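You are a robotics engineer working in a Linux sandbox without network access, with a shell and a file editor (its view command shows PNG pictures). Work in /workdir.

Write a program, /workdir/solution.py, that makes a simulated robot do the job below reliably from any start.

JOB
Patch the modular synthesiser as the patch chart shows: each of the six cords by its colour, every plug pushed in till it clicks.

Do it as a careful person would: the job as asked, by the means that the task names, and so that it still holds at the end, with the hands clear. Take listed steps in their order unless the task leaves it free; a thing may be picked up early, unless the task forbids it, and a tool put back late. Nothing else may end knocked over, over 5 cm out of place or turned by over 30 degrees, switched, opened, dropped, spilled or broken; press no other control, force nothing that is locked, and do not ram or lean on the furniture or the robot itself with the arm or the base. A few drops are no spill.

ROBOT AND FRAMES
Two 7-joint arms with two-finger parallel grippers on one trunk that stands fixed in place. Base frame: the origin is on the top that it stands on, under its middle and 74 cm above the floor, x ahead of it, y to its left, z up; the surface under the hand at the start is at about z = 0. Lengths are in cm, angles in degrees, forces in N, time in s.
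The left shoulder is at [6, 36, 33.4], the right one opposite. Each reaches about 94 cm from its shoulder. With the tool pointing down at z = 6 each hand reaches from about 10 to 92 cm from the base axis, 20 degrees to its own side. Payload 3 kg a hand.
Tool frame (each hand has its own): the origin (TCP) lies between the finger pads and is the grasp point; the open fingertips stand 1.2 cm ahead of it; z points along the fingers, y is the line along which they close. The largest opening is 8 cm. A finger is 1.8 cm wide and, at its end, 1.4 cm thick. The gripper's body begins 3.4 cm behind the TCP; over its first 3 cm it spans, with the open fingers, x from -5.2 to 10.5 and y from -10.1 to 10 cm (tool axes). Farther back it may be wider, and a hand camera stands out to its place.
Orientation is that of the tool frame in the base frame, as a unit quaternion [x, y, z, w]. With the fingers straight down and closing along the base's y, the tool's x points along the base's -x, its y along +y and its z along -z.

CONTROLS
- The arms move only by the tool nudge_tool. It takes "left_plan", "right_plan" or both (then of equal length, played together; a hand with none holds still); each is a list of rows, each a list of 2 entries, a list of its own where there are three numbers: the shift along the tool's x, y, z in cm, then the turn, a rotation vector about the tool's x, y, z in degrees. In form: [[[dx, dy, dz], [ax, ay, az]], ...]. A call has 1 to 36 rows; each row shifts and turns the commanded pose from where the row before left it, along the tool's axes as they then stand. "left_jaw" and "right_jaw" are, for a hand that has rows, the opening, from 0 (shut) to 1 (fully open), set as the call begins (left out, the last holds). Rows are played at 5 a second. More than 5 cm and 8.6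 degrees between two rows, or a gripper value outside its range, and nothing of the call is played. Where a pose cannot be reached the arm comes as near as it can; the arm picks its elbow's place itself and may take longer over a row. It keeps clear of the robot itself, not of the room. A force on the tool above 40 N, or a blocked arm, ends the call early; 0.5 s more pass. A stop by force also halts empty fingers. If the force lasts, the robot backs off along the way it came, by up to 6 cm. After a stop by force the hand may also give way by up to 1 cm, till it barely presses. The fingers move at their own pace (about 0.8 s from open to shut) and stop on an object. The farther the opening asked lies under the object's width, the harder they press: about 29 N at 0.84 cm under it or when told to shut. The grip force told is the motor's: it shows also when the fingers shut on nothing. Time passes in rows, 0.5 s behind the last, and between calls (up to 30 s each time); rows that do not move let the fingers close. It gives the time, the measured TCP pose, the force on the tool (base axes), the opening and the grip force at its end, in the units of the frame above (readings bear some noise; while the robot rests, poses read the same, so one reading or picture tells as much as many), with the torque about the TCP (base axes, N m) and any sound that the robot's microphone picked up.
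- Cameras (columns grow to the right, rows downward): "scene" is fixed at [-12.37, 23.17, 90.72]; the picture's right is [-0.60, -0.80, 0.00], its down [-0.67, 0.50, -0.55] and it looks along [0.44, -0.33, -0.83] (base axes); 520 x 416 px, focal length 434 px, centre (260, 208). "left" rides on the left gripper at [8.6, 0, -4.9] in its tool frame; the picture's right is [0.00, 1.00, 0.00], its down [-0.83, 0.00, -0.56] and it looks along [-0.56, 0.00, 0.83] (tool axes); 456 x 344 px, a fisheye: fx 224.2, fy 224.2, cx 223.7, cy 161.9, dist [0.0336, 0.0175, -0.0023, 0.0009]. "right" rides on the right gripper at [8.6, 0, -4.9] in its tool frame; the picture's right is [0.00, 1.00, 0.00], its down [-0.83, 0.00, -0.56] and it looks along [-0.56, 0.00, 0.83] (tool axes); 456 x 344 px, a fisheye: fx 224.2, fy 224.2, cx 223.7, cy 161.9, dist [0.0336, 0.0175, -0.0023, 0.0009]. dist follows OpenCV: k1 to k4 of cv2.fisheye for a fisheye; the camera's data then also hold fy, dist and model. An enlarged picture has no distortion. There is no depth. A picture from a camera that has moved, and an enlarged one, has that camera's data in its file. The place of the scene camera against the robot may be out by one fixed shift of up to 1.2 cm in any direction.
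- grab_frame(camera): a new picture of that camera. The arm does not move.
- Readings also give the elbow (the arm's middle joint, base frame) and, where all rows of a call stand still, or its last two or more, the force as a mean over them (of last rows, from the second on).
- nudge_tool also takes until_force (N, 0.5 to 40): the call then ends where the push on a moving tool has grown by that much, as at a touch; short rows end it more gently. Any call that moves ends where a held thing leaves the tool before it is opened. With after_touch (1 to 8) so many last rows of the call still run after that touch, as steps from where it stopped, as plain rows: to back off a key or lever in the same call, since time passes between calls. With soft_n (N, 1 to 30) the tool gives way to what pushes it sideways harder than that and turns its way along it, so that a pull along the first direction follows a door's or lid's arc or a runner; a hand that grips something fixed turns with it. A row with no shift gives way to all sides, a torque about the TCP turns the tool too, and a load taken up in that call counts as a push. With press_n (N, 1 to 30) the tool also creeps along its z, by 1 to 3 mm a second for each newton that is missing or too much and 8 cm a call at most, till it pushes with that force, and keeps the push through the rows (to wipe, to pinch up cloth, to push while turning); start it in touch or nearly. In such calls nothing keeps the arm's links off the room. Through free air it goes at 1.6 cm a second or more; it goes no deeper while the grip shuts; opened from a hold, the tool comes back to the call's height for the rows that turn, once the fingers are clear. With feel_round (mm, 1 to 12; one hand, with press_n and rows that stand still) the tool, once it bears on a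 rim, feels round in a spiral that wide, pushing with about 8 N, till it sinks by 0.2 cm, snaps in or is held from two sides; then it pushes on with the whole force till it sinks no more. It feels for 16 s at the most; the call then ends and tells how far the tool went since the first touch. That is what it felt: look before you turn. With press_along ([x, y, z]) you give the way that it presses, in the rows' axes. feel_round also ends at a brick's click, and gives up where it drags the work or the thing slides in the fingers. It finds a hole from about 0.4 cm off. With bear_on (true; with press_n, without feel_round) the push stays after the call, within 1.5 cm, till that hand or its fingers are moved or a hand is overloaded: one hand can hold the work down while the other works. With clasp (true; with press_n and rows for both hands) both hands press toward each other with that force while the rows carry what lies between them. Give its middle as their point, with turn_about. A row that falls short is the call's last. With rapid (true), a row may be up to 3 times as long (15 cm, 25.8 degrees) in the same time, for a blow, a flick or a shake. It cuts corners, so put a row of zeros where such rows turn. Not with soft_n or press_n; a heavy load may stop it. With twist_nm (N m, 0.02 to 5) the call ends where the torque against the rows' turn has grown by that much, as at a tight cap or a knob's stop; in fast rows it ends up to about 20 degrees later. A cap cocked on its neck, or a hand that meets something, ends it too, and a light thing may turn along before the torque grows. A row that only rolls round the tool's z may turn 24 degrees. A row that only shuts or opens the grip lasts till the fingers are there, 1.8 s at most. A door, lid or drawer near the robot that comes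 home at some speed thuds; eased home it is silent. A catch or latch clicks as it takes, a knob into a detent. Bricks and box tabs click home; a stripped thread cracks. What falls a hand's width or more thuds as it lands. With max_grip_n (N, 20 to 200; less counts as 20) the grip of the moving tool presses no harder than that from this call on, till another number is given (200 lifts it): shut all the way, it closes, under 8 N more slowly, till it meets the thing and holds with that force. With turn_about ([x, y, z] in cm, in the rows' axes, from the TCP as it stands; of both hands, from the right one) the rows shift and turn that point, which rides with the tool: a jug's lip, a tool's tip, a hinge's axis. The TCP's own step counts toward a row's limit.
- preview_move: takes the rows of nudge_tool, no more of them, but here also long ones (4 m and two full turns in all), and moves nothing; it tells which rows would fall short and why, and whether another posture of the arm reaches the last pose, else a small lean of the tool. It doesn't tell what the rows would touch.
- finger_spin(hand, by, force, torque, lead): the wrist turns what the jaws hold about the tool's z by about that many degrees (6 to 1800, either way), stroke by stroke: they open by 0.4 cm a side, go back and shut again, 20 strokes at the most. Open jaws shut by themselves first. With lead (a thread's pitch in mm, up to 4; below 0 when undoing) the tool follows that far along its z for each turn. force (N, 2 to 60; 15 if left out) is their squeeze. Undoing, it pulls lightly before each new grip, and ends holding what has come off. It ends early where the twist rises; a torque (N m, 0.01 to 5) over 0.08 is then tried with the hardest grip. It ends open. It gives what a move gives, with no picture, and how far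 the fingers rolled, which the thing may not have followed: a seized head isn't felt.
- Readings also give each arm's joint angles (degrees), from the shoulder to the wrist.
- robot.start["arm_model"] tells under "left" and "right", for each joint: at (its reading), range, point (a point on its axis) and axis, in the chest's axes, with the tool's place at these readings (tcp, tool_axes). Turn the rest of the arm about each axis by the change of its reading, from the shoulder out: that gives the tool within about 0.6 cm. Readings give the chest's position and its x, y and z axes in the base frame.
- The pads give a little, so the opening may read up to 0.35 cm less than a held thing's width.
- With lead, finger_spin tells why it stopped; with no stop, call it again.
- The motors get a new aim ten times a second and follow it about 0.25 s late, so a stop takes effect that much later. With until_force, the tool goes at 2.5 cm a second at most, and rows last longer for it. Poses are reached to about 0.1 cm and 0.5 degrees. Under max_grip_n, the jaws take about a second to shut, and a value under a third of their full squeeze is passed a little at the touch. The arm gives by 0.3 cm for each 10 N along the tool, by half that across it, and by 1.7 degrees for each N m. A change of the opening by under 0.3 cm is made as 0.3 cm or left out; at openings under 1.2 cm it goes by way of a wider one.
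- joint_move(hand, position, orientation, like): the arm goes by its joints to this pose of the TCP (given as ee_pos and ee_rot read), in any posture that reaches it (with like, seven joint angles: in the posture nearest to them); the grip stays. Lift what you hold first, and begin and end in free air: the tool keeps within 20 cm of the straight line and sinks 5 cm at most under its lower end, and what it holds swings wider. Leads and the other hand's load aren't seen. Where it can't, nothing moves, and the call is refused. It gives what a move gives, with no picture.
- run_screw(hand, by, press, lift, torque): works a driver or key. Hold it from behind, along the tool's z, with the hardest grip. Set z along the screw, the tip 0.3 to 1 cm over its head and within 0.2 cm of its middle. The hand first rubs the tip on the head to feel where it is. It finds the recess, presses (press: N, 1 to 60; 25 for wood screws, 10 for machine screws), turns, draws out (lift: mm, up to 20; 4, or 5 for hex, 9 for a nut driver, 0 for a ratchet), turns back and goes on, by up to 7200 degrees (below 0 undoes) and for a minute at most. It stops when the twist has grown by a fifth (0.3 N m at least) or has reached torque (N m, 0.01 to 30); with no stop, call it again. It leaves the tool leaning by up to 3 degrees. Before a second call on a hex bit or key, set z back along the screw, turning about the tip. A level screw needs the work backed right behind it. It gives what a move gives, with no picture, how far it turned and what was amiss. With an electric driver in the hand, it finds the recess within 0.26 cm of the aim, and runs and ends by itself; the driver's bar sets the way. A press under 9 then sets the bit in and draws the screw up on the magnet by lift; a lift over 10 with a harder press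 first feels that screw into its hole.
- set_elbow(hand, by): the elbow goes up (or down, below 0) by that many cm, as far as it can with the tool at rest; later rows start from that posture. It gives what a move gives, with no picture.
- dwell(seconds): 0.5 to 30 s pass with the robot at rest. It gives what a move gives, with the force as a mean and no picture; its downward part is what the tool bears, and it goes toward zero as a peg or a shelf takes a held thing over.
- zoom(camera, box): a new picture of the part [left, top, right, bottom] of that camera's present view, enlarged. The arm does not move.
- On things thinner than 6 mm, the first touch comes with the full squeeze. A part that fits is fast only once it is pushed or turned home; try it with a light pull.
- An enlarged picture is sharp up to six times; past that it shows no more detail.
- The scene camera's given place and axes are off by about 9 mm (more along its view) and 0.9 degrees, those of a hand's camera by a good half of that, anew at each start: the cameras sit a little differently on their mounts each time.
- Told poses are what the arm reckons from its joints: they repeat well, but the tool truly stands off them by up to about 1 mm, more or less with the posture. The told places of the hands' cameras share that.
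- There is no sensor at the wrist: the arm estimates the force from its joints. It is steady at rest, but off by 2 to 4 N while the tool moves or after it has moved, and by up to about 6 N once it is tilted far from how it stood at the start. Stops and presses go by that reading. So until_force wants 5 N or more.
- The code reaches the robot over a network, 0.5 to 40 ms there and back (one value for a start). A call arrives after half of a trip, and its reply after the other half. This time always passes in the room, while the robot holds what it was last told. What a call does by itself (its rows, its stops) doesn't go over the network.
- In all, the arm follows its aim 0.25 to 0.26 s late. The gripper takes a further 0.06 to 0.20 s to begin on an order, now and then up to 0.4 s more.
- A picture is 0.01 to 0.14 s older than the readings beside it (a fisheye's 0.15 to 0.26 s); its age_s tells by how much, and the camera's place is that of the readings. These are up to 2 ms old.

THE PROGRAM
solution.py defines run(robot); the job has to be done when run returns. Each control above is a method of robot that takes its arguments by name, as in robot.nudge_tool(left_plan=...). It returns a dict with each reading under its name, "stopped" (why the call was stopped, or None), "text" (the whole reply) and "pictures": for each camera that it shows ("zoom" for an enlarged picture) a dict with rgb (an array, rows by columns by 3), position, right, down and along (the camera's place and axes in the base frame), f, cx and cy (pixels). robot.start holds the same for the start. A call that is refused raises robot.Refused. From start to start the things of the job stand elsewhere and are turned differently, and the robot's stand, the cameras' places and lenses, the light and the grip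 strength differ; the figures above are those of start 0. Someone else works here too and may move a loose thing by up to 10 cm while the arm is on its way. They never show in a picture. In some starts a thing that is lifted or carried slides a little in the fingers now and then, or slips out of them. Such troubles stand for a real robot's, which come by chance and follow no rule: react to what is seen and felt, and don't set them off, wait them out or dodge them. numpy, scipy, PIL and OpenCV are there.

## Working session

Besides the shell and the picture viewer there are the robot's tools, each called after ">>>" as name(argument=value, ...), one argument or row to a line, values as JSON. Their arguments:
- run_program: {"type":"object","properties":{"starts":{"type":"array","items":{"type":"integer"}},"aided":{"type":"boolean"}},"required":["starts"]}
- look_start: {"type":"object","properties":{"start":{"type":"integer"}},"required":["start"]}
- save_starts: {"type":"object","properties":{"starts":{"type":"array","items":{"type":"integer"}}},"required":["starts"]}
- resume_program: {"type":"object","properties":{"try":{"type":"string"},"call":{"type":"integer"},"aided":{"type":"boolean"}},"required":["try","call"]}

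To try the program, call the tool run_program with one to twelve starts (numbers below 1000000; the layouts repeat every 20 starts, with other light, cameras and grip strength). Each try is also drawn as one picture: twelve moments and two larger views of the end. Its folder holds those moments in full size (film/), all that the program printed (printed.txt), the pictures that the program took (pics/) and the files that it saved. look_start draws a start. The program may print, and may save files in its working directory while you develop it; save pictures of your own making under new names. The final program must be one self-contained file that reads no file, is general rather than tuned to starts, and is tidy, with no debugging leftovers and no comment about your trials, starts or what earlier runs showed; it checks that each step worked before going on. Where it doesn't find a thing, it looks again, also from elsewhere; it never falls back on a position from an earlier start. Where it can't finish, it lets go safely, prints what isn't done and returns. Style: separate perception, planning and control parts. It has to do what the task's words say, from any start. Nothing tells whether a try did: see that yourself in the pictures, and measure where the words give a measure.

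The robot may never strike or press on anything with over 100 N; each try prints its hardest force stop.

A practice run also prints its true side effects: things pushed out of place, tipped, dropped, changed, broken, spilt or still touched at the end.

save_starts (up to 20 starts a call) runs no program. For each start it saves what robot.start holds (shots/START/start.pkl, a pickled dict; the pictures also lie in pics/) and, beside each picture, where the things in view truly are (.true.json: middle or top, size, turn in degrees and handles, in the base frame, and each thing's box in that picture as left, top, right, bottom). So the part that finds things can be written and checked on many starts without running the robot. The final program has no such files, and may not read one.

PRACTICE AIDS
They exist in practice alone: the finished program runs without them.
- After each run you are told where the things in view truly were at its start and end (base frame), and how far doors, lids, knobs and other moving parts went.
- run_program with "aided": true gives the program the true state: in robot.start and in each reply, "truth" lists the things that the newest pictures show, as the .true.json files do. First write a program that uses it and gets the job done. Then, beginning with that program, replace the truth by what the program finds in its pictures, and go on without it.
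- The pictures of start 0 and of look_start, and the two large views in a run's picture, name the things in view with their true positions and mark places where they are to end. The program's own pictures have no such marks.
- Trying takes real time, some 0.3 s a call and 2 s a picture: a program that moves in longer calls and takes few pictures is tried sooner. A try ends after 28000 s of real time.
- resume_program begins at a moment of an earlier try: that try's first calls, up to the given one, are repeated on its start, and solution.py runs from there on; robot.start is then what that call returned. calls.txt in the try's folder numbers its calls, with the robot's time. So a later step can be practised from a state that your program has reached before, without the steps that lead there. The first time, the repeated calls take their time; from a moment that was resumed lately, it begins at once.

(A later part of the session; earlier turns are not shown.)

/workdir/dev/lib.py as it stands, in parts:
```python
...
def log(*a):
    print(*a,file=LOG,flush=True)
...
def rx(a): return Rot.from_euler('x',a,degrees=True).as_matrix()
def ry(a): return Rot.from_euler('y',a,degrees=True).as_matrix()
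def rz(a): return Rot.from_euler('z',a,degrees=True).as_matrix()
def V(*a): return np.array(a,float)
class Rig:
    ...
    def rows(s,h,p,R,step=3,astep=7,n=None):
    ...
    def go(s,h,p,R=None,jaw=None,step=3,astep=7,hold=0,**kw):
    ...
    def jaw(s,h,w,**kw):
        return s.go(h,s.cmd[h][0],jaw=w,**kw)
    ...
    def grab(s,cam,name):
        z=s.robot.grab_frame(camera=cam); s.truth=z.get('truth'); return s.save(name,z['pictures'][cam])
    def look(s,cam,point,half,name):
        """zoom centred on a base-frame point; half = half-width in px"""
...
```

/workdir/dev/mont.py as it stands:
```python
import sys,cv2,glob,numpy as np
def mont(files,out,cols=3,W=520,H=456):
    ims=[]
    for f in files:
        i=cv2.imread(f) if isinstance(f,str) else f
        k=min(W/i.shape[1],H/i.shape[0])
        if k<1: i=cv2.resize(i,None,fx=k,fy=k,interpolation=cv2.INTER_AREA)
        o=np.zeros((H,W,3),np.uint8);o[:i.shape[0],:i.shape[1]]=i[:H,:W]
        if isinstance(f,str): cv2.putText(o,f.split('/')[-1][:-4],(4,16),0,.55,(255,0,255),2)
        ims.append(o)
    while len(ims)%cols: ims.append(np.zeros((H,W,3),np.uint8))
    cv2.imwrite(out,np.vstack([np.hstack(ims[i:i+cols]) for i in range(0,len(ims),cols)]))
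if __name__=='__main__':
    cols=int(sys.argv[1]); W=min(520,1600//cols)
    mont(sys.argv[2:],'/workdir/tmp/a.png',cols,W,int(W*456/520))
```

>>> run_program(
  starts=[0],
)

```text
start 0: the program ran to its end; ended at 22 s after 19 calls; force stops 0; side effects: pc yellow b is still touched; picture: runs/004_start0/film.png
truly, at the start (base frame, cm): red patch cord middle [12.3, 18.1, 0.2]; red patch plug middle [13.5, 7.2, 0.6], turned -163.0 degrees; red patch plug middle [17.3, 8.4, 0.6], turned -163.0 degrees; yellow patch cord middle [28.3, 24.0, 0.2]; yellow patch plug middle [26.6, 13.2, 0.6], turned 1.0 degrees; yellow patch plug middle [30.6, 13.2, 0.6], turned 1.0 degrees; blue patch cord middle [42.5, 25.3, 0.2]; blue patch plug middle [42.3, 14.3, 0.6], turned -171.0 degrees; blue patch plug middle [46.2, 14.9, 0.6], turned 9.0 degrees; green patch plug middle [18.1, -44.4, 0.6], turned 172.0 degrees; orange patch cord middle [26.2, -58.0, 0.2]; orange patch plug middle [23.8, -47.2, 0.6], turned 2.0 degrees; orange patch plug middle [27.8, -47.1, 0.6], turned 2.0 degrees; purple patch cord middle [36.6, -54.1, 0.2]; purple patch plug middle [39.9, -43.6, 0.6], turned -28.0 degrees; purple patch plug middle [43.4, -45.4, 0.6], turned -28.0 degrees
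truly, at the end (base frame, cm): red patch cord middle [12.3, 18.1, 0.2]; red patch plug middle [13.5, 7.2, 0.6], turned -163.0 degrees; red patch plug middle [17.3, 8.4, 0.6], turned -163.0 degrees; yellow patch cord middle [40.6, 6.9, 29.5]; yellow patch plug middle [45.4, 6.9, 10.8], turned 2.0 degrees; yellow patch plug middle [31.8, 8.1, 44.2], turned -19.0 degrees; blue patch cord middle [42.5, 25.3, 0.2]; blue patch plug middle [42.3, 14.3, 0.6], turned -171.0 degrees; blue patch plug middle [46.2, 14.9, 0.6], turned 9.0 degrees; green patch plug middle [18.1, -44.4, 0.6], turned 172.0 degrees; orange patch cord middle [26.2, -58.0, 0.2]; orange patch plug middle [23.8, -47.2, 0.6], turned 2.0 degrees; orange patch plug middle [27.8, -47.1, 0.6], turned 2.0 degrees; purple patch cord middle [36.6, -54.1, 0.2]; purple patch plug middle [39.9, -43.6, 0.6], turned -28.0 degrees; purple patch plug middle [43.4, -45.4, 0.6], turned -28.0 degrees
```

```bash
cd /workdir; d=$(ls -d runs/* | tail -1); ls $d; cat $d/log.txt; python3 dev/mont.py 3 $d/my_a*.png
```

```text
a0.pkl
a1.pkl
a2.pkl
a3.pkl
a4.pkl
a5.pkl
a6.pkl
a7.pkl
a8.pkl
calls.txt
film
film.png
log.txt
my_a0.png
my_a1.png
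my_a2.png
my_a3.png
my_a4.png
my_a5.png
my_a6.png
my_a7.png
my_a8.png
pics
printed.txt
solution.py
t=2.1 left at [35.97 14.09 25.  ] err [-0.03  0.09  0.  ] [-0.11 -0.11  0.  ] F [-0.2, 0.3, -0.4] w 8.01 g 0.1 q [28.5, -24.7, 8.1, 157.0, 4.6, 47.4, 32.8] stop None []
t=6.7 left at [30.61 13.4   5.99] err [ 0.01  0.   -0.01] [ 0.16 -0.   -0.16] F [0.5, -0.3, 0.3] w 2.52 g 0.0 q [-45.7, -39.5, 107.8, 158.7, 80.4, 37.8, 78.8] stop None []
t=8.1 left at [30.6  13.42  1.44] err [ 0.    0.02 -0.01] [ 0.32 -0.   -0.16] F [1.3, -0.1, -0.5] w 2.52 g 0.0 q [-55.7, -45.1, 120.5, 154.6, 91.7, 37.5, 71.7] stop None []
t=9.2 left at [30.58 13.41  1.42] err [-0.02  0.01 -0.03] [ 0.16 -0.   -0.16] F [0.9, -0.8, -0.1] w 1.06 g 29.5 q [-55.8, -45.1, 120.6, 154.6, 91.8, 37.6, 71.6] stop None []
t=10.6 left at [30.63 13.42 12.06] err [0.03 0.02 0.06] [ 0.    0.   -0.08] F [0.2, -0.4, -1.7] w 1.06 g 29.5 q [-28.1, -39.0, 85.7, 162.4, 66.0, 43.4, 87.9] stop None []
t=12.5 left at [30.56  8.04 30.05] err [-0.04  0.04  0.05] [ 0.    0.   -0.08] F [0.7, -0.7, -1.8] w 1.06 g 29.1 q [-14.9, -54.7, 56.9, 149.0, 45.2, 74.6, 101.6] stop None []
t=14.6 right at [ 41.98 -25.05  30.  ] err [-0.02 -0.05  0.  ] [-0.11 -0.11  0.  ] F [1.6, -0.6, -1.1] w 8.01 g 0.1 q [1.3, -29.3, 15.3, 151.9, 8.7, 56.8, 9.9] stop None []
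real 15.344394445419312
t=17.6 right at [ 30.05 -14.99  30.06] err [0.05 0.01 0.06] [ 0.06 -0.32  0.04] F [-1.9, -3.1, -0.8] w 8.01 g 0.0 q [20.4, -15.2, -14.6, 155.5, 57.5, 94.9, -46.2] stop None []
t=20.7 left at [31.98  8.02 30.01] err [-0.02  0.02  0.01] [-0.11  0.11  0.34] F [-0.4, -0.3, -0.5] w 1.06 g 29.0 q [-0.6, -38.1, 45.1, 149.5, 29.6, 62.9, 23.4] stop None []
t=22.4 left at [31.98  8.06 45.01] err [-0.02  0.06  0.01] [-0.11  0.23  0.23] F [0.1, 1.3, -0.9] w 1.06 g 28.8 q [-2.1, -42.3, 35.9, 131.4, 23.5, 85.5, 24.3] stop None []
real 28.04362201690674
```

View /workdir/tmp/a.png

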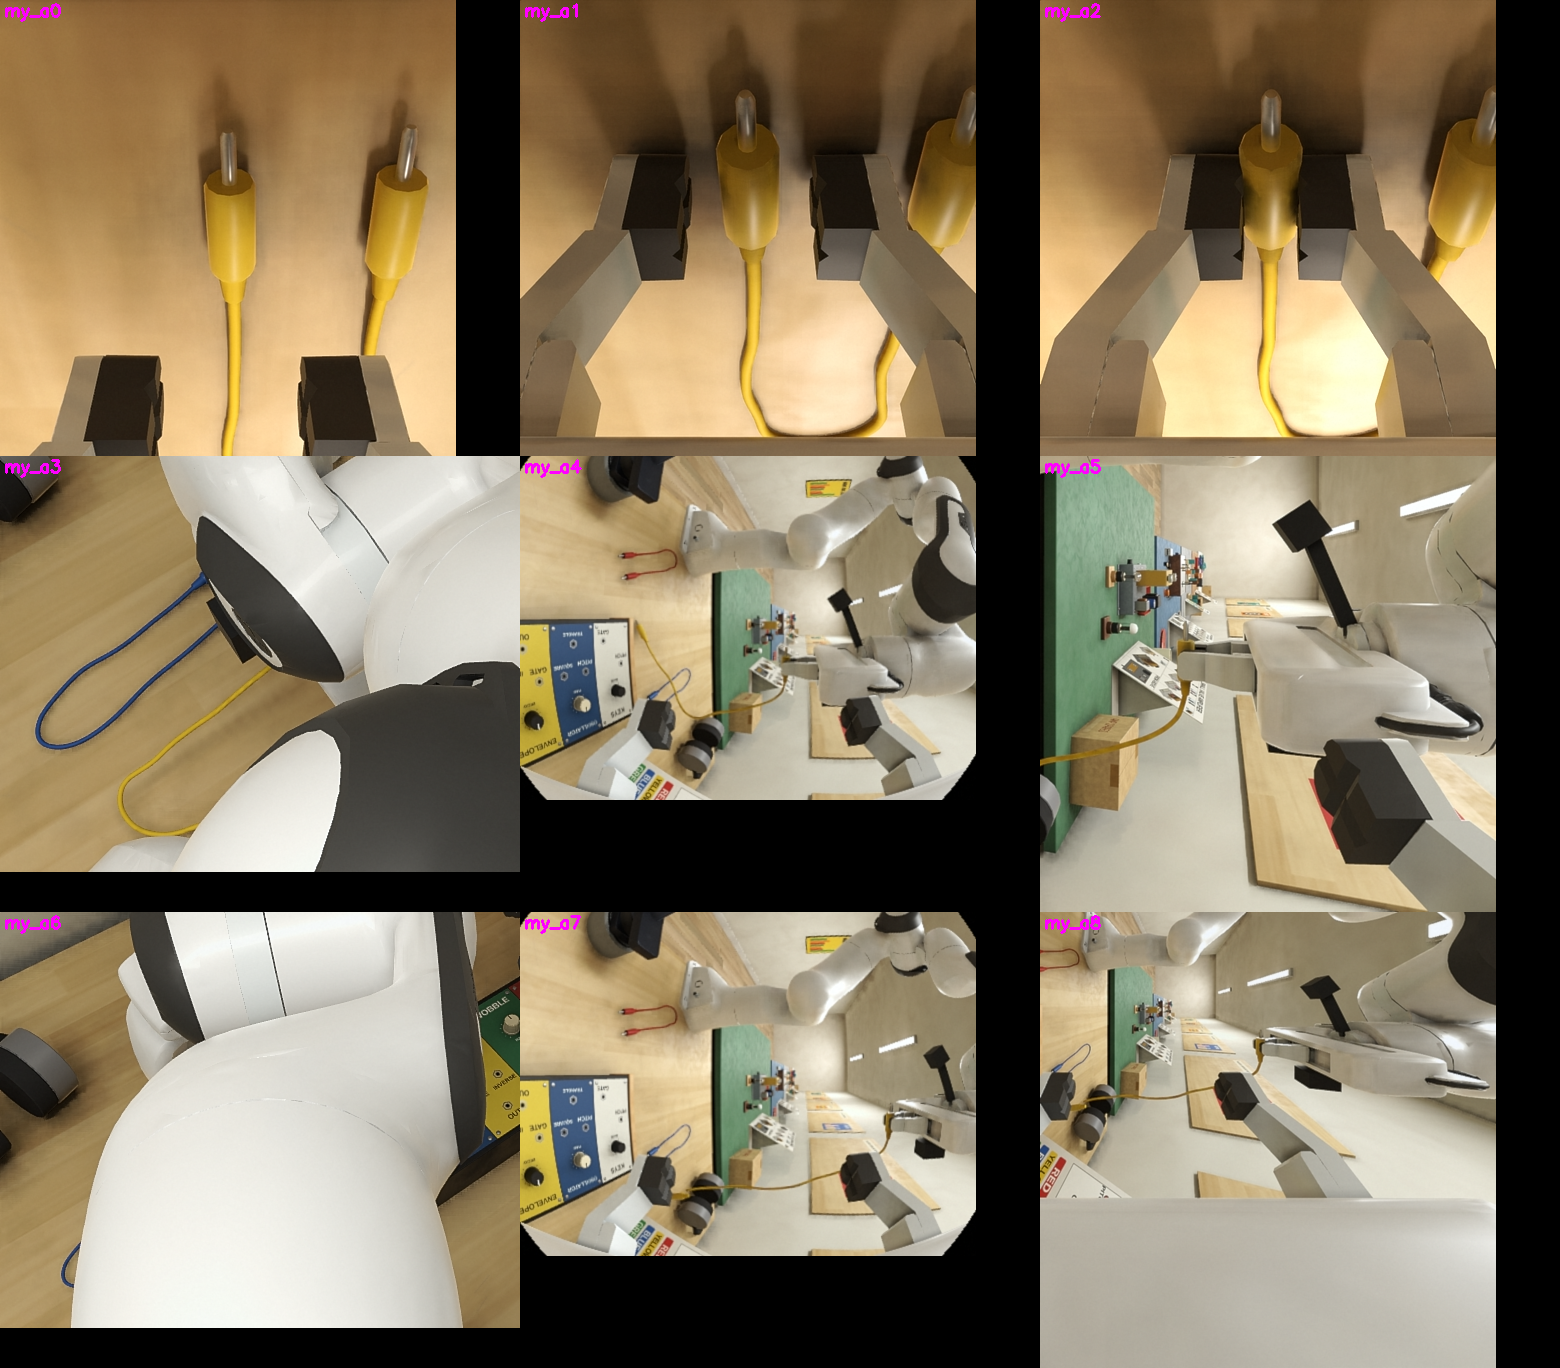

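```bash
cd /workdir
cat > dev/e2.py <<'E'
def run(robot):
    g=Rig(robot)
    g.go('left',[40,35,36],D)
    Rv=ry(34)@D
    k=0
    for p,R in [([33,-28,22],Rv),([38,-17,24],Rv),([33,-17,20],Rv),([33,-6,20],Rv),([36,-6,16],D),([36,-17,16],rz(40)@D),([38,-27,16],rz(80)@D),([36,-17,30],ry(20)@D)]:
        g.go('right',p,R,hold=2)
        for j,y in enumerate((-27,-17,-6)):
            g.look('right',[32,y,4],75,f'p{k}_{j}')
        g.grab('right',f'f{k}')
        k+=1
    g.go('right',[34,-15,30],ry(-15)@D,hold=2)
    g.look('right',[52,-12,14],150,'c0')
    g.go('right',[32,-15,30],rx(60)@ry(34)@D)
    g.go('left',[32,12,42],rz(-90)@D,hold=2)
    g.look('right',[32,12,46],90,'h0')
    g.go('left',[32,12,42],rz(-45)@D,hold=2)
    g.look('right',[32,12,46],90,'h1')
    g.go('left',[32,12,38],rx(-60)@rz(-90)@D,hold=2)
    g.look('right',[32,14,40],90,'h2')
    g.go('left',[32,12,38],rz(60)@D,hold=2)
    g.look('right',[32,14,42],90,'h3')
E
cat dev/lib.py dev/e2.py > solution.py
```

```text
(no output)
```

>>> run_program(
  starts=[0],
  aided=true,
)

```text
start 0: the program ran to its end; ended at 40 s after 52 calls; force stops 0; side effects: none; picture: runs/005_start0/film.png
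truly, at the start (base frame, cm): red patch cord middle [12.3, 18.1, 0.2]; red patch plug middle [13.5, 7.2, 0.6], turned -163.0 degrees; red patch plug middle [17.3, 8.4, 0.6], turned -163.0 degrees; yellow patch cord middle [28.3, 24.0, 0.2]; yellow patch plug middle [26.6, 13.2, 0.6], turned 1.0 degrees; yellow patch plug middle [30.6, 13.2, 0.6], turned 1.0 degrees; blue patch cord middle [42.5, 25.3, 0.2]; blue patch plug middle [42.3, 14.3, 0.6], turned -171.0 degrees; blue patch plug middle [46.2, 14.9, 0.6], turned 9.0 degrees; green patch plug middle [18.1, -44.4, 0.6], turned 172.0 degrees; orange patch cord middle [26.2, -58.0, 0.2]; orange patch plug middle [23.8, -47.2, 0.6], turned 2.0 degrees; orange patch plug middle [27.8, -47.1, 0.6], turned 2.0 degrees; purple patch cord middle [36.6, -54.1, 0.2]; purple patch plug middle [39.9, -43.6, 0.6], turned -28.0 degrees; purple patch plug middle [43.4, -45.4, 0.6], turned -28.0 degrees
truly, at the end (base frame, cm): red patch cord middle [12.3, 18.1, 0.2]; red patch plug middle [13.5, 7.2, 0.6], turned -163.0 degrees; red patch plug middle [17.3, 8.4, 0.6], turned -163.0 degrees; yellow patch cord middle [28.3, 24.0, 0.2]; yellow patch plug middle [26.6, 13.2, 0.6], turned 1.0 degrees; yellow patch plug middle [30.6, 13.2, 0.6], turned 1.0 degrees; blue patch cord middle [42.5, 25.3, 0.2]; blue patch plug middle [42.3, 14.3, 0.6], turned -171.0 degrees; blue patch plug middle [46.2, 14.9, 0.6], turned 9.0 degrees; green patch plug middle [18.1, -44.4, 0.6], turned 172.0 degrees; orange patch cord middle [26.2, -58.0, 0.2]; orange patch plug middle [23.8, -47.2, 0.6], turned 2.0 degrees; orange patch plug middle [27.8, -47.1, 0.6], turned 2.0 degrees; purple patch cord middle [36.6, -54.1, 0.2]; purple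 patch plug middle [39.9, -43.6, 0.6], turned -28.0 degrees; purple patch plug middle [43.4, -45.4, 0.6], turned -28.0 degrees
```

```bash
cd /workdir; d=$(ls -d runs/* | tail -1); echo $d; cat $d/log.txt | cut -c1-200; python3 dev/mont.py 4 $d/my_h*.png $d/my_c0.png $d/my_p[246]_1.png
```

```text
runs/005_start0
t=2.8 left at [39.96 35.   35.92] err [-0.04  0.   -0.08] [-0.23 -0.11  0.  ] F [0.2, -1.0, -0.9] w 8.01 g 0.0 q [12.3, -39.8, -9.3, 150.8, -6.2, 68.6, 7.4] stop None []
t=5.5 right at [ 32.99 -28.02  21.98] err [-0.01 -0.02 -0.02] [0.03 0.08 0.11] F [-0.6, -1.1, -0.7] w 8.01 g 0.0 q [-0.3, -15.7, 12.4, 151.5, 9.5, 77.8, 5.7] stop None []
t=7.5 right at [ 37.99 -17.04  23.94] err [-0.01 -0.04 -0.06] [0.03 0.08 0.11] F [-1.5, -0.7, -0.4] w 8.01 g 0.0 q [5.2, -4.0, 18.6, 136.0, 14.3, 80.1, 16.7] stop None []
t=9.2 right at [ 32.97 -17.02  19.93] err [-0.03 -0.02 -0.07] [0.03 0.08 0.11] F [0.3, -0.5, 0.1] w 8.01 g 0.1 q [7.0, -7.2, 20.1, 146.4, 17.7, 72.6, 16.1] stop None []
t=11.0 right at [33.02 -6.03 19.97] err [ 0.02 -0.03 -0.03] [0.03 0.08 0.11] F [-0.9, -1.8, -0.1] w 8.01 g 0.1 q [13.0, 2.7, 26.1, 135.8, 20.9, 70.6, 27.2] stop None []
t=13.1 right at [36.01 -6.06 15.99] err [ 0.01 -0.06 -0.01] [-0.23 -0.11 -0.11] F [1.2, -0.4, -0.4] w 8.01 g 0.1 q [15.2, -3.1, 30.2, 151.6, 2.6, 31.1, 43.2] stop None []
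t=15.3 right at [ 35.97 -17.01  15.94] err [-0.03 -0.01 -0.06] [ 0.11  0.04 -0.23] F [0.8, -0.1, -1.4] w 8.01 g 0.1 q [17.0, -14.0, 17.3, 164.0, 8.5, 29.6, -13.4] stop None []
t=17.5 right at [ 37.97 -27.04  15.95] err [-0.03 -0.04 -0.05] [0.18 0.15 0.18] F [0.1, 0.5, -1.1] w 8.01 g 0.1 q [15.5, -17.6, 0.1, 168.0, 0.4, 29.8, -64.9] stop None []
t=21.0 right at [ 35.99 -17.01  29.99] err [-0.01 -0.01 -0.01] [-0.05  0.15  0.36] F [0.2, -1.2, -0.8] w 8.01 g 0.0 q [10.0, -21.6, 16.7, 142.9, 14.4, 77.0, 18.6] stop None []
t=23.0 right at [ 34.   -15.15  30.02] err [ 0.   -0.15  0.02] [0.11 0.07 0.01] F [0.6, -0.4, -0.6] w 8.01 g 0.1 q [13.7, -45.4, 28.6, 164.0, 15.5, 46.2, 27.0] stop None []
t=25.8 right at [ 32.02 -15.02  30.03] err [ 0.02 -0.02  0.03] [0.16 0.08 0.12] F [-1.4, -3.0, -0.2] w 8.01 g 0.1 q [31.6, -18.0, -21.8, 152.0, 49.3, 86.4, -30.5] stop None []
t=29.3 left at [31.95 11.95 41.99] err [-0.05 -0.05 -0.01] [ 0.08 -0.08  0.16] F [-0.5, 0.6, 1.1] w 8.01 g 0.0 q [47.3, -37.6, -3.5, 140.8, -2.4, 76.7, -44.8] stop None []
t=31.6 left at [31.98 11.97 41.95] err [-0.02 -0.03 -0.05] [0.26 0.02 0.23] F [-0.3, -1.0, -1.8] w 8.01 g 0.0 q [37.7, -37.5, 4.1, 140.8, 2.4, 76.8, -4.4] stop None []
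t=34.8 left at [31.97 12.02 37.96] err [-0.03  0.02 -0.04] [ 0.02 -0.03  0.11] F [-0.1, -1.7, -5.1] w 8.01 g 0.0 q [65.9, -66.0, -40.9, 172.5, 21.4, 29.0, -72.6] stop None []
t=40.4 left at [31.97 11.97 37.98] err [-0.03 -0.03 -0.02] [-0.04 -0.16  0.  ] F [-0.5, -0.6, -0.9] w 8.01 g 0.0 q [-10.7, -52.3, 41.8, 144.3, 32.3, 81.0, 72.5] stop None []
```

View /workdir/tmp/a.png

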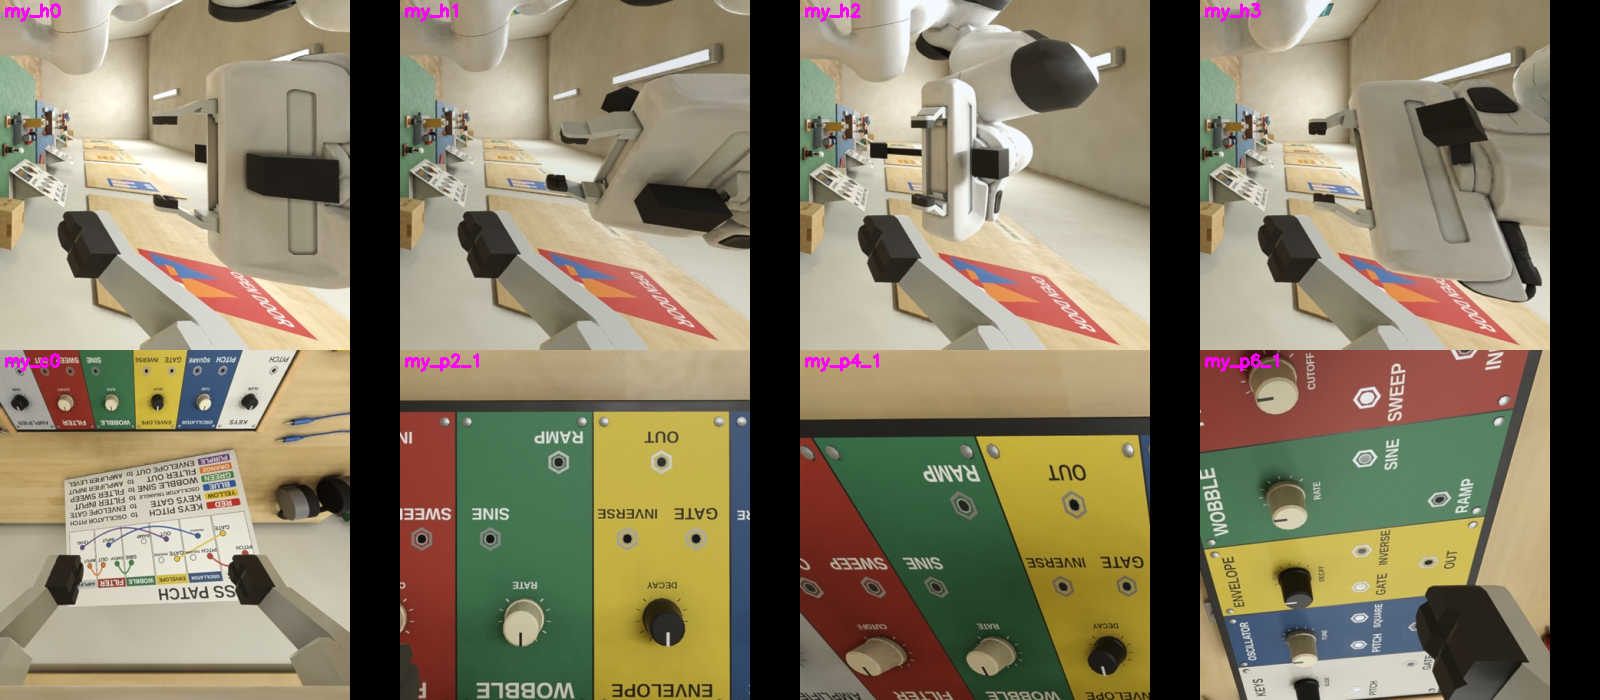

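```bash
cd /workdir; cat > dev/geo.py <<'E'
import numpy as np,cv2,pickle,glob
np.set_printoptions(precision=2,suppress=True,linewidth=200)
def load(f): return pickle.load(open(f,'rb'))
def axes(c): return np.array([c['right'],c['down'],c['along']])
def proj(c,P):
    d=(np.asarray(P,float)-c['position'])@axes(c).T
    if c.get('model')=='fisheye':
        r=np.hypot(d[...,0],d[...,1])+1e-9;t=np.arctan2(r,d[...,2]);k=c['dist']
        td=t*(1+k[0]*t**2+k[1]*t**4+k[2]*t**6+k[3]*t**8)
        return np.stack([c['cx']+c['f']*td*d[...,0]/r,c['cy']+c['fy']*td*d[...,1]/r],-1)
    z=np.where(d[...,2]>0.1,d[...,2],np.nan)
    return np.stack([c['cx']+c['f']*d[...,0]/z,c['cy']+c['f']*d[...,1]/z],-1)
def ray(c,uv):
    uv=np.asarray(uv,float)
    d=np.stack([(uv[...,0]-c['cx'])/c['f'],(uv[...,1]-c['cy'])/c['f'],np.ones(uv.shape[:-1])],-1)@axes(c)
    return d/np.linalg.norm(d,axis=-1,keepdims=True)
def ortho(c,x0,x1,y0,y1,z,res):
    X,Y=np.meshgrid(np.arange(x1,x0,-res),np.arange(y1,y0,-res),indexing='ij')
    uv=np.nan_to_num(proj(c,np.stack([X,Y,np.full_like(X,z)],-1)),nan=-10).astype(np.float32)-0.5
    return cv2.remap(c['rgb'],uv[...,0],uv[...,1],cv2.INTER_LINEAR)
E
cd dev; python3 - <<'E'
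from geo import *
d='../runs/005_start0/'
C={f.split('/')[-1][:-4]:load(f) for f in sorted(glob.glob(d+'p*_*.pkl'))}
# z by photoconsistency
for z in np.arange(3.2,5.01,.1):
    a=[ortho(C[k],26,34,-20,-13,z,.03).astype(float).mean(2) for k in('p2_1','p4_1','p1_1','p3_1','p0_1')]
    a=[x-cv2.GaussianBlur(x,(0,0),8) for x in a]
    print(round(z,1),[round(np.corrcoef(a[0].ravel(),x.ravel())[0,1],2) for x in a[1:]])
for k in ('p0_1','p4_1','p5_1','p6_1'):
    c=C[k];p,R=c['poses']['right'];print(k,R.T@(c['position']-p),(axes(c)@R).ravel(),c['f'],c['cx'],c['cy'])
E
```

```text
3.2 [np.float64(0.05), np.float64(0.13), np.float64(0.16), np.float64(0.13)]
3.3 [np.float64(0.02), np.float64(0.14), np.float64(0.12), np.float64(0.12)]
3.4 [np.float64(-0.01), np.float64(0.15), np.float64(0.13), np.float64(0.11)]
3.5 [np.float64(-0.0), np.float64(0.16), np.float64(0.17), np.float64(0.12)]
3.6 [np.float64(0.0), np.float64(0.18), np.float64(0.21), np.float64(0.15)]
3.7 [np.float64(-0.0), np.float64(0.2), np.float64(0.21), np.float64(0.17)]
3.8 [np.float64(-0.02), np.float64(0.23), np.float64(0.17), np.float64(0.16)]
3.9 [np.float64(-0.02), np.float64(0.26), np.float64(0.12), np.float64(0.12)]
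4.0 [np.float64(-0.0), np.float64(0.29), np.float64(0.11), np.float64(0.08)]
4.1 [np.float64(0.02), np.float64(0.33), np.float64(0.13), np.float64(0.07)]
4.2 [np.float64(-0.01), np.float64(0.36), np.float64(0.15), np.float64(0.08)]
4.3 [np.float64(-0.03), np.float64(0.39), np.float64(0.16), np.float64(0.09)]
4.4 [np.float64(0.0), np.float64(0.43), np.float64(0.13), np.float64(0.09)]
4.5 [np.float64(0.02), np.float64(0.47), np.float64(0.12), np.float64(0.06)]
4.6 [np.float64(-0.0), np.float64(0.53), np.float64(0.12), np.float64(0.06)]
4.7 [np.float64(-0.02), np.float64(0.61), np.float64(0.12), np.float64(0.07)]
4.8 [np.float64(-0.03), np.float64(0.7), np.float64(0.14), np.float64(0.1)]
4.9 [np.float64(-0.02), np.float64(0.8), np.float64(0.14), np.float64(0.13)]
5.0 [np.float64(-0.06), np.float64(0.88), np.float64(0.2), np.float64(0.16)]
p0_1 [ 8.58  0.   -4.93] [-0.    1.   -0.   -0.83 -0.   -0.56 -0.56  0.    0.83] 525.5 -29.2 145.6
p4_1 [ 8.56 -0.01 -4.86] [-0.    1.   -0.   -0.83 -0.   -0.56 -0.56  0.    0.83] 381.3 550.4 414.5
p5_1 [ 8.56  0.01 -4.87] [-0.    1.    0.   -0.83 -0.   -0.56 -0.56 -0.    0.83] 564.7 127.6 423.0
p6_1 [ 8.6  -0.03 -4.9 ] [-0.    1.    0.   -0.83 -0.   -0.56 -0.56 -0.    0.83] 544.9 17.5 88.8
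```

```bash
cd /workdir/dev; cat > ba.py <<'E'
from geo import *
from scipy.optimize import least_squares
from scipy.spatial.transform import Rotation as Rot
d='../runs/005_start0/'
C={f.split('/')[-1][:-4]:load(f) for f in sorted(glob.glob(d+'p*_*.pkl'))}
sift=cv2.SIFT_create(600); Z=5.3; res=.03; x1,y1=41,6
F={}
for k,c in C.items():
    o=ortho(c,24,x1,-40,y1,Z,res)
    kp,de=sift.detectAndCompute(cv2.cvtColor(o,cv2.COLOR_RGB2GRAY),cv2.erode((o.sum(2)>0).astype(np.uint8),np.ones((15,15))))
    P=np.array([[x1-q.pt[1]*res,y1-q.pt[0]*res,Z] for q in kp]); F[k]=(P,de,ray(c,proj(c,P)))
M=[];ks=list(C)
for i,a in enumerate(ks):
    for b in ks[i+1:]:
        if a[1]==b[1]: continue
        for m in cv2.BFMatcher(crossCheck=True).match(F[a][1],F[b][1]):
            if m.distance<170 and np.linalg.norm(F[a][0][m.queryIdx]-F[b][0][m.trainIdx])<1.5 and 26<F[a][0][m.queryIdx][0]<34: M.append((ks.index(a),ks.index(b),F[a][2][m.queryIdx],F[b][2][m.trainIdx]))
print(len(M))
ia=np.array([m[0] for m in M]);ib=np.array([m[1] for m in M]);ra=np.array([m[2] for m in M]);rb=np.array([m[3] for m in M])
AX=np.array([axes(C[k]) for k in ks]);PO=np.array([C[k]['position'] for k in ks])
def hit(x,i,r):
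    A=AX[i]; o=PO[i]+np.einsum('nij,i->nj',A,x[:3]); dl=np.einsum('nij,nj->ni',A,r)@Rot.from_rotvec(np.radians(x[3:6])).as_matrix().T
    r=np.einsum('nij,ni->nj',A,dl); return o+r*((x[6]-o[:,2])/r[:,2])[:,None]
def f(x): return np.r_[(hit(x,ia,ra)-hit(x,ib,rb))[:,:2].ravel(),x[:6]*.05]
s=least_squares(f,[0,0,0,0,0,0,Z],loss='cauchy',f_scale=.05);x=s.x
print(x.round(3),np.median(abs(s.fun)),np.percentile(abs(s.fun),80))
def fix(c):
    c=dict(c);A=axes(c);c['position']=c['position']+x[:3]@A;B=Rot.from_rotvec(np.radians(x[3:6])).as_matrix().T@A;c['right'],c['down'],c['along']=B;return c
st=[]
for k in ks:
    if k[1] in '01237':
        o=ortho(fix(C[k]),23,43,-42,9,x[6],res).astype(np.float32); o[o.sum(2)==0]=np.nan; st.append(o)
o=np.nan_to_num(np.nanmedian(st,0)).astype(np.uint8); cv2.imwrite('../tmp/panel.png',o[:,:,::-1])
E
python3 ba.py 2>&1 | grep -v Warn
```

```text
16533
[-0.65 -0.44  0.38  0.29 -0.33  0.15  4.95] 0.01557080432592528 0.02907115358827639
```

View /workdir/tmp/panel.png

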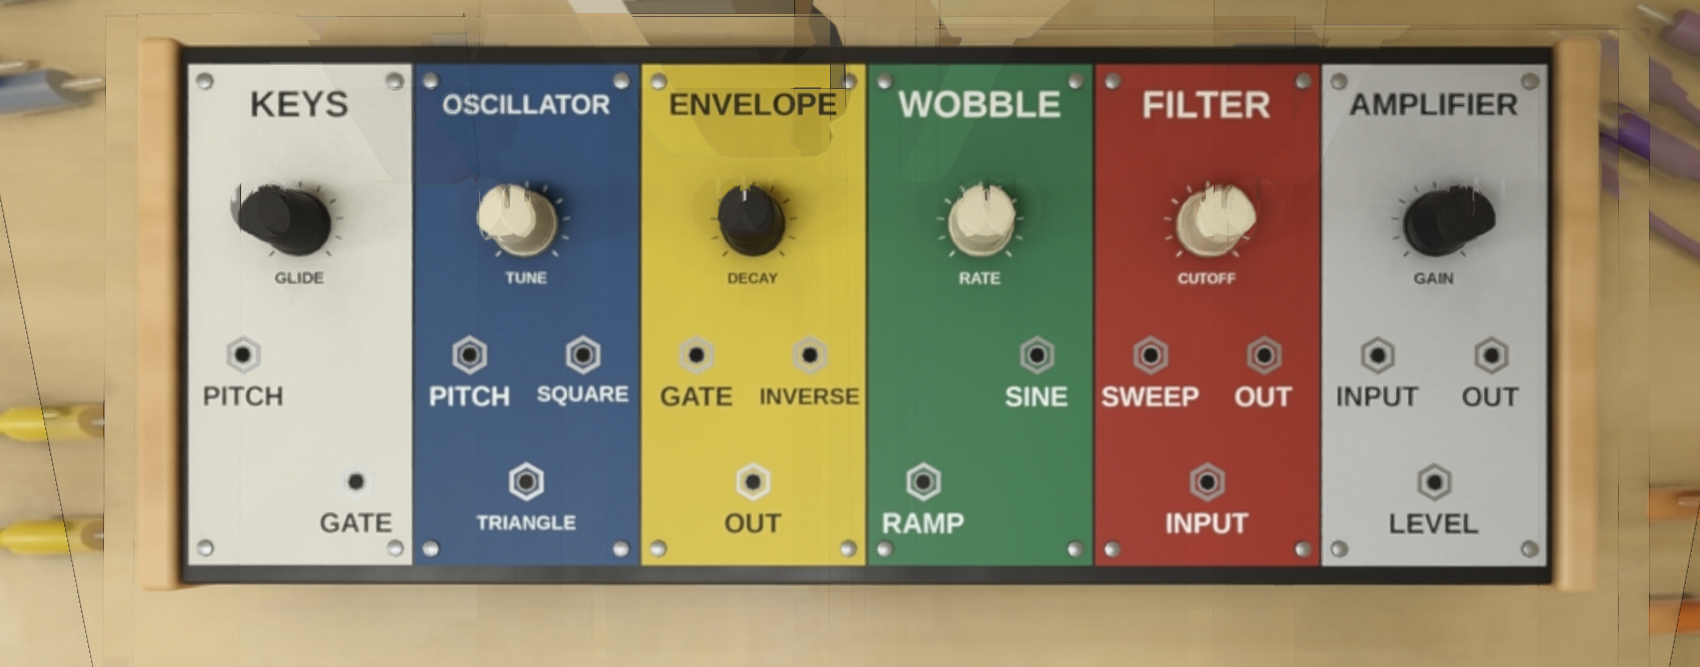

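```bash
cd /workdir/dev
cat > kin.py <<'E'
import numpy as np
from scipy.spatial.transform import Rotation as Rot
class Chain:
    def __init__(s,m,chest):
        s.at=np.radians(m['at']); s.lo,s.hi=np.radians(m['range']).T
        s.pt=np.array(m['point'])+chest; s.ax=np.array(m['axis'],float); s.ax/=np.linalg.norm(s.ax,axis=1)[:,None]
        s.tcp=np.array(m['tcp'])+chest; s.R=Rot.from_matrix(np.array(m['tool_axes']).T).as_matrix()
        s.K=np.array([np.cross(np.eye(3),a) for a in s.ax]); s.K2=s.K@s.K
    def fk(s,q):
        n=len(q); R=np.tile(np.eye(3),(n,1,1)); t=np.zeros((n,3)); P=np.empty((n,7,3)); A=np.empty((n,7,3))
        d=q-s.at; sn=np.sin(d); cs=1-np.cos(d)
        for j in range(7):
            P[:,j]=R@s.pt[j]+t; A[:,j]=R@s.ax[j]
            R=R@(np.eye(3)+sn[:,j,None,None]*s.K[j]+cs[:,j,None,None]*s.K2[j])
            t=P[:,j]-R@s.pt[j]
        return R@s.tcp+t,R@s.R,P,A
    def ik(s,p,R,q,iters=40,pull=1.):
        q=q.copy(); mid=(s.lo+s.hi)/2; half=(s.hi-s.lo)/2
        for it in range(iters):
            a,B,P,A=s.fk(q)
            e=np.c_[(p-a)/30,Rot.from_matrix(R@B.transpose(0,2,1)).as_rotvec()]
            J=np.concatenate([np.cross(A,a[:,None]-P)/30,A],2).transpose(0,2,1)
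            Ji=J.transpose(0,2,1)@np.linalg.inv(J@J.transpose(0,2,1)+1e-3*np.eye(6))
            g=-.15*q*np.array([0,0,1,0,0,0,0.])+1.5*(np.maximum(s.lo+.35-q,0)-np.maximum(q-s.hi+.35,0))*np.array([1,1,1,0,1,1,1.])
            g=g*pull*(it<iters-5)
            dq=(Ji@(e-(J@g[...,None])[...,0])[...,None])[...,0]+g
            q=np.clip(q+dq/np.maximum(1,np.abs(dq).max(1,keepdims=True)/.4),s.lo,s.hi)
        a,B,P,A=s.fk(q)
        err=np.linalg.norm(p-a,axis=1)+10*Rot.from_matrix(R@B.transpose(0,2,1)).magnitude()
        return q,err,P
E
cat > k1.py <<'E'
from kin import *
import pickle,time
np.set_printoptions(precision=1,suppress=True,linewidth=200)
st=pickle.load(open('../shots/0/start.pkl','rb'))
CH={h:Chain(st['arm_model'][h],np.array(st['chest position'])) for h in('left','right')}
D=np.diag([-1.,1,-1])
def seed(h,p,R):
    sg=1 if h=='left' else -1
    az=np.arctan2(p[:,1]-36*sg,p[:,0]-6); yaw=np.arctan2(R[:,1,1]*0-R[:,0,1],R[:,1,1])
    q=np.tile(np.radians([0,-10,0,140,0,50,0.]),(len(p),1)); q[:,0]=-sg*az
    q7=sg*(yaw-az); q[:,6]=np.clip((q7+np.radians(225))%(2*np.pi)-np.radians(225),CH[h].lo[6],CH[h].hi[6]); return q
def solve(h,p,R):
    q,e,P=CH[h].ik(p,R,seed(h,p,R))
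    m=np.degrees(np.minimum(q-CH[h].lo,CH[h].hi-q)); m[:,3]*=2
    return q,e,P,np.where(e<.1,m.min(1),-1)
if __name__=='__main__':
    c=CH['right']; print(c.fk(np.radians([[4.6,-18.7,26.1,152.8,23.6,77.1,15.2]]))[0])
    for tilt in (0,20,-20):
        r=np.arange(10,40,2.); p=np.c_[6+r,-36+0*r,1.4+0*r]; R=np.tile(Rot.from_euler('y',tilt,degrees=True).as_matrix()@D,(len(r),1,1))
        q,e,P,m=solve('right',p,R); print(tilt,r[e<.1].min(),np.degrees(q[e<.1][0]))
    # handover: A=left,B=right
    import itertools
    for pos in ([33,-12,22],[33,0,22],[33,12,22],[38,-12,24]):
        G=list(itertools.product(range(0,91,15),range(-180,180,30),range(-180,180,30)))
        a=np.array([[np.sin(np.radians(t))*np.cos(np.radians(z)),np.sin(np.radians(t))*np.sin(np.radians(z)),-np.cos(np.radians(t))] for t,z,r in G])
        F=np.array([Rot.from_euler('ZYZ',[z,-t,0],degrees=True).as_matrix()@D@Rot.from_euler('z',r,degrees=True).as_matrix() for t,z,r in G])
        assert np.allclose(F[:,:,2],a,atol=1e-6)
        p=np.tile(np.array(pos,float),(len(G),1))
        RB=F; RA=np.stack([F[:,:,2],F[:,:,1],-F[:,:,0]],2)
        t=time.time();qb,eb,Pb,mb=solve('right',p-2.5*a,RB); qa,ea,Pa,ma=solve('left',p,RA)
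        mb=np.where((Pb[:,4,2]>18)&(Pb[:,4,0]<48),mb,-1); ma=np.where((Pa[:,4,2]>18)&(Pa[:,4,0]<48),ma,-1)
        print(pos,time.time()-t)
        ma=ma.reshape(-1,12);mb=mb.reshape(-1,12);sc=np.minimum(ma.max(1),mb.max(1))
        for i in np.argsort(-sc)[:7]: print(G[i*12][:2],'A',ma[i].astype(int),'B',mb[i].astype(int))
E
python3 k1.py
```

```text
[[ 28.  -16.9  22.2]]
0 28.0 [ -0.1  16.6   0.  172.2  -0.   -8.8  -0. ]
20 22.0 [ -0.1  11.8  -0.  171.1  -0.1  17.    0. ]
-20 38.0 [ -0.1  28.8   0.  163.   -0.  -31.8  -0. ]
[33, -12, 22] 0.32520461082458496
(90, -60) A [29 60 76 -1 49 -1 -1 -1 -1 10  5  2] B [69 69 69 50 20  3 10 -1 -1 69 69 69]
(60, 150) A [41 41 58 65 58 -1 -1 -1 -1 36 33 35] B [73 60 30 -1 -1 27 57 73 73 73 73 73]
(45, 150) A [ 0 -1 47 65 58 -1 -1 -1 -1 21 18 15] B [62 54 24 -1  3 33 62 62 62 62 62 62]
(75, -60) A [29 48 61 -1 -1 -1 -1 -1 -1 -1  4 13] B [76 76 76 53 23 -1 -1 -1 -1 76 76 76]
(30, -180) A [-1 -1 -1 28 57 -1 -1 -1 -1 -1 11  2] B [67 64 34  6 -1 23 53 67 67 67 67 67]
(90, -90) A [ 3 41 74 -1 58 -1 -1 -1 -1 -1 -1 13] B [56 56 56 47 18 13 11 -1 -1 56 56 56]
(30, -150) A [ 9 -1 -1 -1 21 54 -1 -1 -1 -1 -1 11] B [75 75 52 22 -1  6 35 65 75 75 75 75]
[33, 0, 22] 0.3325340747833252
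(90, -30) A [52 77 83 -1 37 -1 -1 -1 -1 10 -1  9] B [77 77 76 54 24 -1 -1 -1 -1 -1 77 77]
(75, -30) A [46 64 73 -1 -1 -1 -1 -1 -1 16 -1 19] B [79 79 79 60 30  1 -1 -1 -1 79 79 79]
(75, -60) A [23 47 66 -1 -1 -1 -1 -1 -1 -1 -1  2] B [72 72 72 58 28  7 15 -1 59 72 72 72]
(30, -180) A [-1 -1 -1 28 63 -1 -1 -1 17 12  9 -1] B [85 55 25 -1  2 32 62 92 94 94 94 94]
(90, 120) A [58 70 86 -1 -1 -1 -1 -1 -1 54 66 61] B [62 62 35 -1 -1 21 52 62 62 62 62 62]
(15, -180) A [-1 -1 -1 28 61 -1 -1 -1 18 13 15 -1] B [76 48 18 -1 10 39 69 76 76 76 76 76]
(15, 150) A [-1 -1 28 61 -1 -1 -1 19 13 15 -1 -1] B [53 23 17  6 34 64 65 65 65 65 65 65]
[33, 12, 22] 0.3242509365081787
(75, 0) A [43 70 79 -1 -1 -1 -1 -1 -1 -1  6 24] B [75 75 75 64 34  4 -1 -1 -1 75 75 75]
(60, 0) A [53 66 71 -1 -1 -1 -1 -1 -1  1  7 32] B [81 81 81 74 44 14 -1 -1 -1 73 81 81]
(75, -30) A [37 58 70 -1 -1 -1 -1 -1 -1 17 -1 12] B [71 71 71 67 37  9 13 -1 -1 71 71 71]
(90, 0) A [26 58 83 -1 34 -1 -1 -1 -1 -1 -1 10] B [69 68 68 56 26 -1 -1 -1 -1 -1 69 69]
(90, 120) A [26 45 67 -1 -1 -1 -1 -1 -1 41 29 23] B [67 61 31 -1 -1 26 56 67 68 68 67 67]
(60, -30) A [35 50 61 -1 -1 -1 -1 -1 11 -1  2 18] B [78 78 78 71 41 13  7  1 -1 76 78 78]
(90, -30) A [26 41 60 -1 46 -1 -1 -1 20 12  0 13] B [63 63 63 63 34  7 10 -1 -1 -1 63 63]
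[38, -12, 24] 0.30893707275390625
(90, 120) A [83 84 75 -1 -1 -1 -1 -1 -1 65 75 86] B [70 64 34 -1 -1 23 53 70 70 70 70 70]
(90, -60) A [25 54 72 -1 51 -1 -1 -1 -1 -1 -1  4] B [69 69 69 54 24  0  0 -1 -1 -1 69 69]
(45, 150) A [ 8 29 54 68 -1 -1 -1 -1 -1 26 22 20] B [81 54 24 -1  3 33 63 81 81 81 81 81]
(30, 150) A [-1 -1 44 68 -1 -1 -1 -1 -1 14  8  0] B [69 47 17 16 11 40 69 69 69 69 69 69]
(15, -180) A [-1  0 -1 33 64 -1 -1 -1 -1 -1  9 -1] B [65 60 30  6  6 27 57 65 65 65 65 65]
(75, 120) A [61 81 78 -1 -1 -1 -1 -1 -1 51 58 75] B [63 58 28 -1  0 29 59 63 63 63 63 63]
(15, -150) A [-1 -1 -1 -1 30 62 -1 -1 -1 -1 -1 10] B [69 69 53 23  1  7 34 64 69 69 69 69]
```

```bash
cd /workdir; cat > dev/e3.py <<'E'
def run(robot):
    g=Rig(robot)
    g.go('left',[36,14,25],D)
    R=rz(91)@D
    g.go('left',[30.62,12.1,6],R,jaw=2.5)
    g.go('left',[30.62,12.1,1.4],R,step=1.5)
    g.jaw('left',0)
    g.go('left',[30.62,14,22],R)
    F=rz(120)@ry(-70)@D@rz(180); a=F[:,2]
    RA=np.stack([F[:,2],F[:,1],-F[:,0]],1)
    c=V(30,2,28)   # plug axis point under A's TCP
    g.go('left',[32,8,28],D)
    g.go('left',c-0.8*RA[:,2],RA,hold=1)
    g.look('left',c,70,'a0')
    pB=c-2.45*a
    log(robot.preview_move(right_plan=g.rows('right',pB-6*a+3*F[:,0],F,n=1))['text'])
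    g.go('right',[40,-25,32],D,jaw=4)
    g.go('right',pB-6*a+3*F[:,0],F,hold=1)
    g.look('right',c,90,'a1')
    g.look('scene',c,50,'a2')
    g.go('right',pB-3*a,F,step=1.5)
    g.go('right',pB,F,step=.7,jaw=2.5,hold=1)
    g.look('left',c,70,'a3')
    g.look('scene',c,40,'a4')
    g.jaw('right',0)
    g.look('left',c,70,'a5')
    g.jaw('left',3)
    g.go('left',c-9*RA[:,2]+2*a,RA,step=1.5)
    g.look('right',c,70,'a6')
    g.look('left',c,70,'a7')
    g.go('left',[32,25,30],D)
    g.go('right',[32.35,-11.9,22],D)
    g.go('right',[32.35,-11.9,9.6],D,hold=1)
    g.look('right',[32.35,-11.9,6.5],50,'a8')
    g.look('scene',[32.35,-11.9,6.5],50,'a9')
    g.grab('scene','b0')
E
cat dev/lib.py dev/e3.py > solution.py
```

```text
(no output)
```

>>> run_program(
  starts=[0],
  aided=true,
)

```text
start 0: the program ran to its end; ended at 36 s after 29 calls; force stops 0; side effects: pc yellow b is still touched; picture: runs/006_start0/film.png
truly, at the start (base frame, cm): red patch cord middle [12.3, 18.1, 0.2]; red patch plug middle [13.5, 7.2, 0.6], turned -163.0 degrees; red patch plug middle [17.3, 8.4, 0.6], turned -163.0 degrees; yellow patch cord middle [28.3, 24.0, 0.2]; yellow patch plug middle [26.6, 13.2, 0.6], turned 1.0 degrees; yellow patch plug middle [30.6, 13.2, 0.6], turned 1.0 degrees; blue patch cord middle [42.5, 25.3, 0.2]; blue patch plug middle [42.3, 14.3, 0.6], turned -171.0 degrees; blue patch plug middle [46.2, 14.9, 0.6], turned 9.0 degrees; green patch plug middle [18.1, -44.4, 0.6], turned 172.0 degrees; orange patch cord middle [26.2, -58.0, 0.2]; orange patch plug middle [23.8, -47.2, 0.6], turned 2.0 degrees; orange patch plug middle [27.8, -47.1, 0.6], turned 2.0 degrees; purple patch cord middle [36.6, -54.1, 0.2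]; purple patch plug middle [39.9, -43.6, 0.6], turned -28.0 degrees; purple patch plug middle [43.4, -45.4, 0.6], turned -28.0 degrees
truly, at the end (base frame, cm): red patch cord middle [12.3, 18.1, 0.2]; red patch plug middle [13.5, 7.2, 0.6], turned -163.0 degrees; red patch plug middle [17.3, 8.4, 0.6], turned -163.0 degrees; yellow patch cord middle [36.5, -3.7, 8.0]; yellow patch plug middle [29.1, 8.4, 1.9], turned 50.0 degrees; yellow patch plug middle [32.4, -11.9, 8.1], turned 180.0 degrees; blue patch cord middle [42.5, 25.3, 0.2]; blue patch plug middle [42.3, 14.3, 0.6], turned -171.0 degrees; blue patch plug middle [46.2, 14.9, 0.6], turned 9.0 degrees; green patch plug middle [18.1, -44.4, 0.6], turned 172.0 degrees; orange patch cord middle [26.2, -58.0, 0.2]; orange patch plug middle [23.8, -47.2, 0.6], turned 2.0 degrees; orange patch plug middle [27.8, -47.1, 0.6], turned 2.0 degrees; purple patch cord middle [36.6, -54.1, 0.2]; purple patch plug middle [39.9, -43.6, 0.6], turned -28.0 degrees; purple patch plug middle [43.4, -45.4, 0.6], turned -28.0 degrees
```

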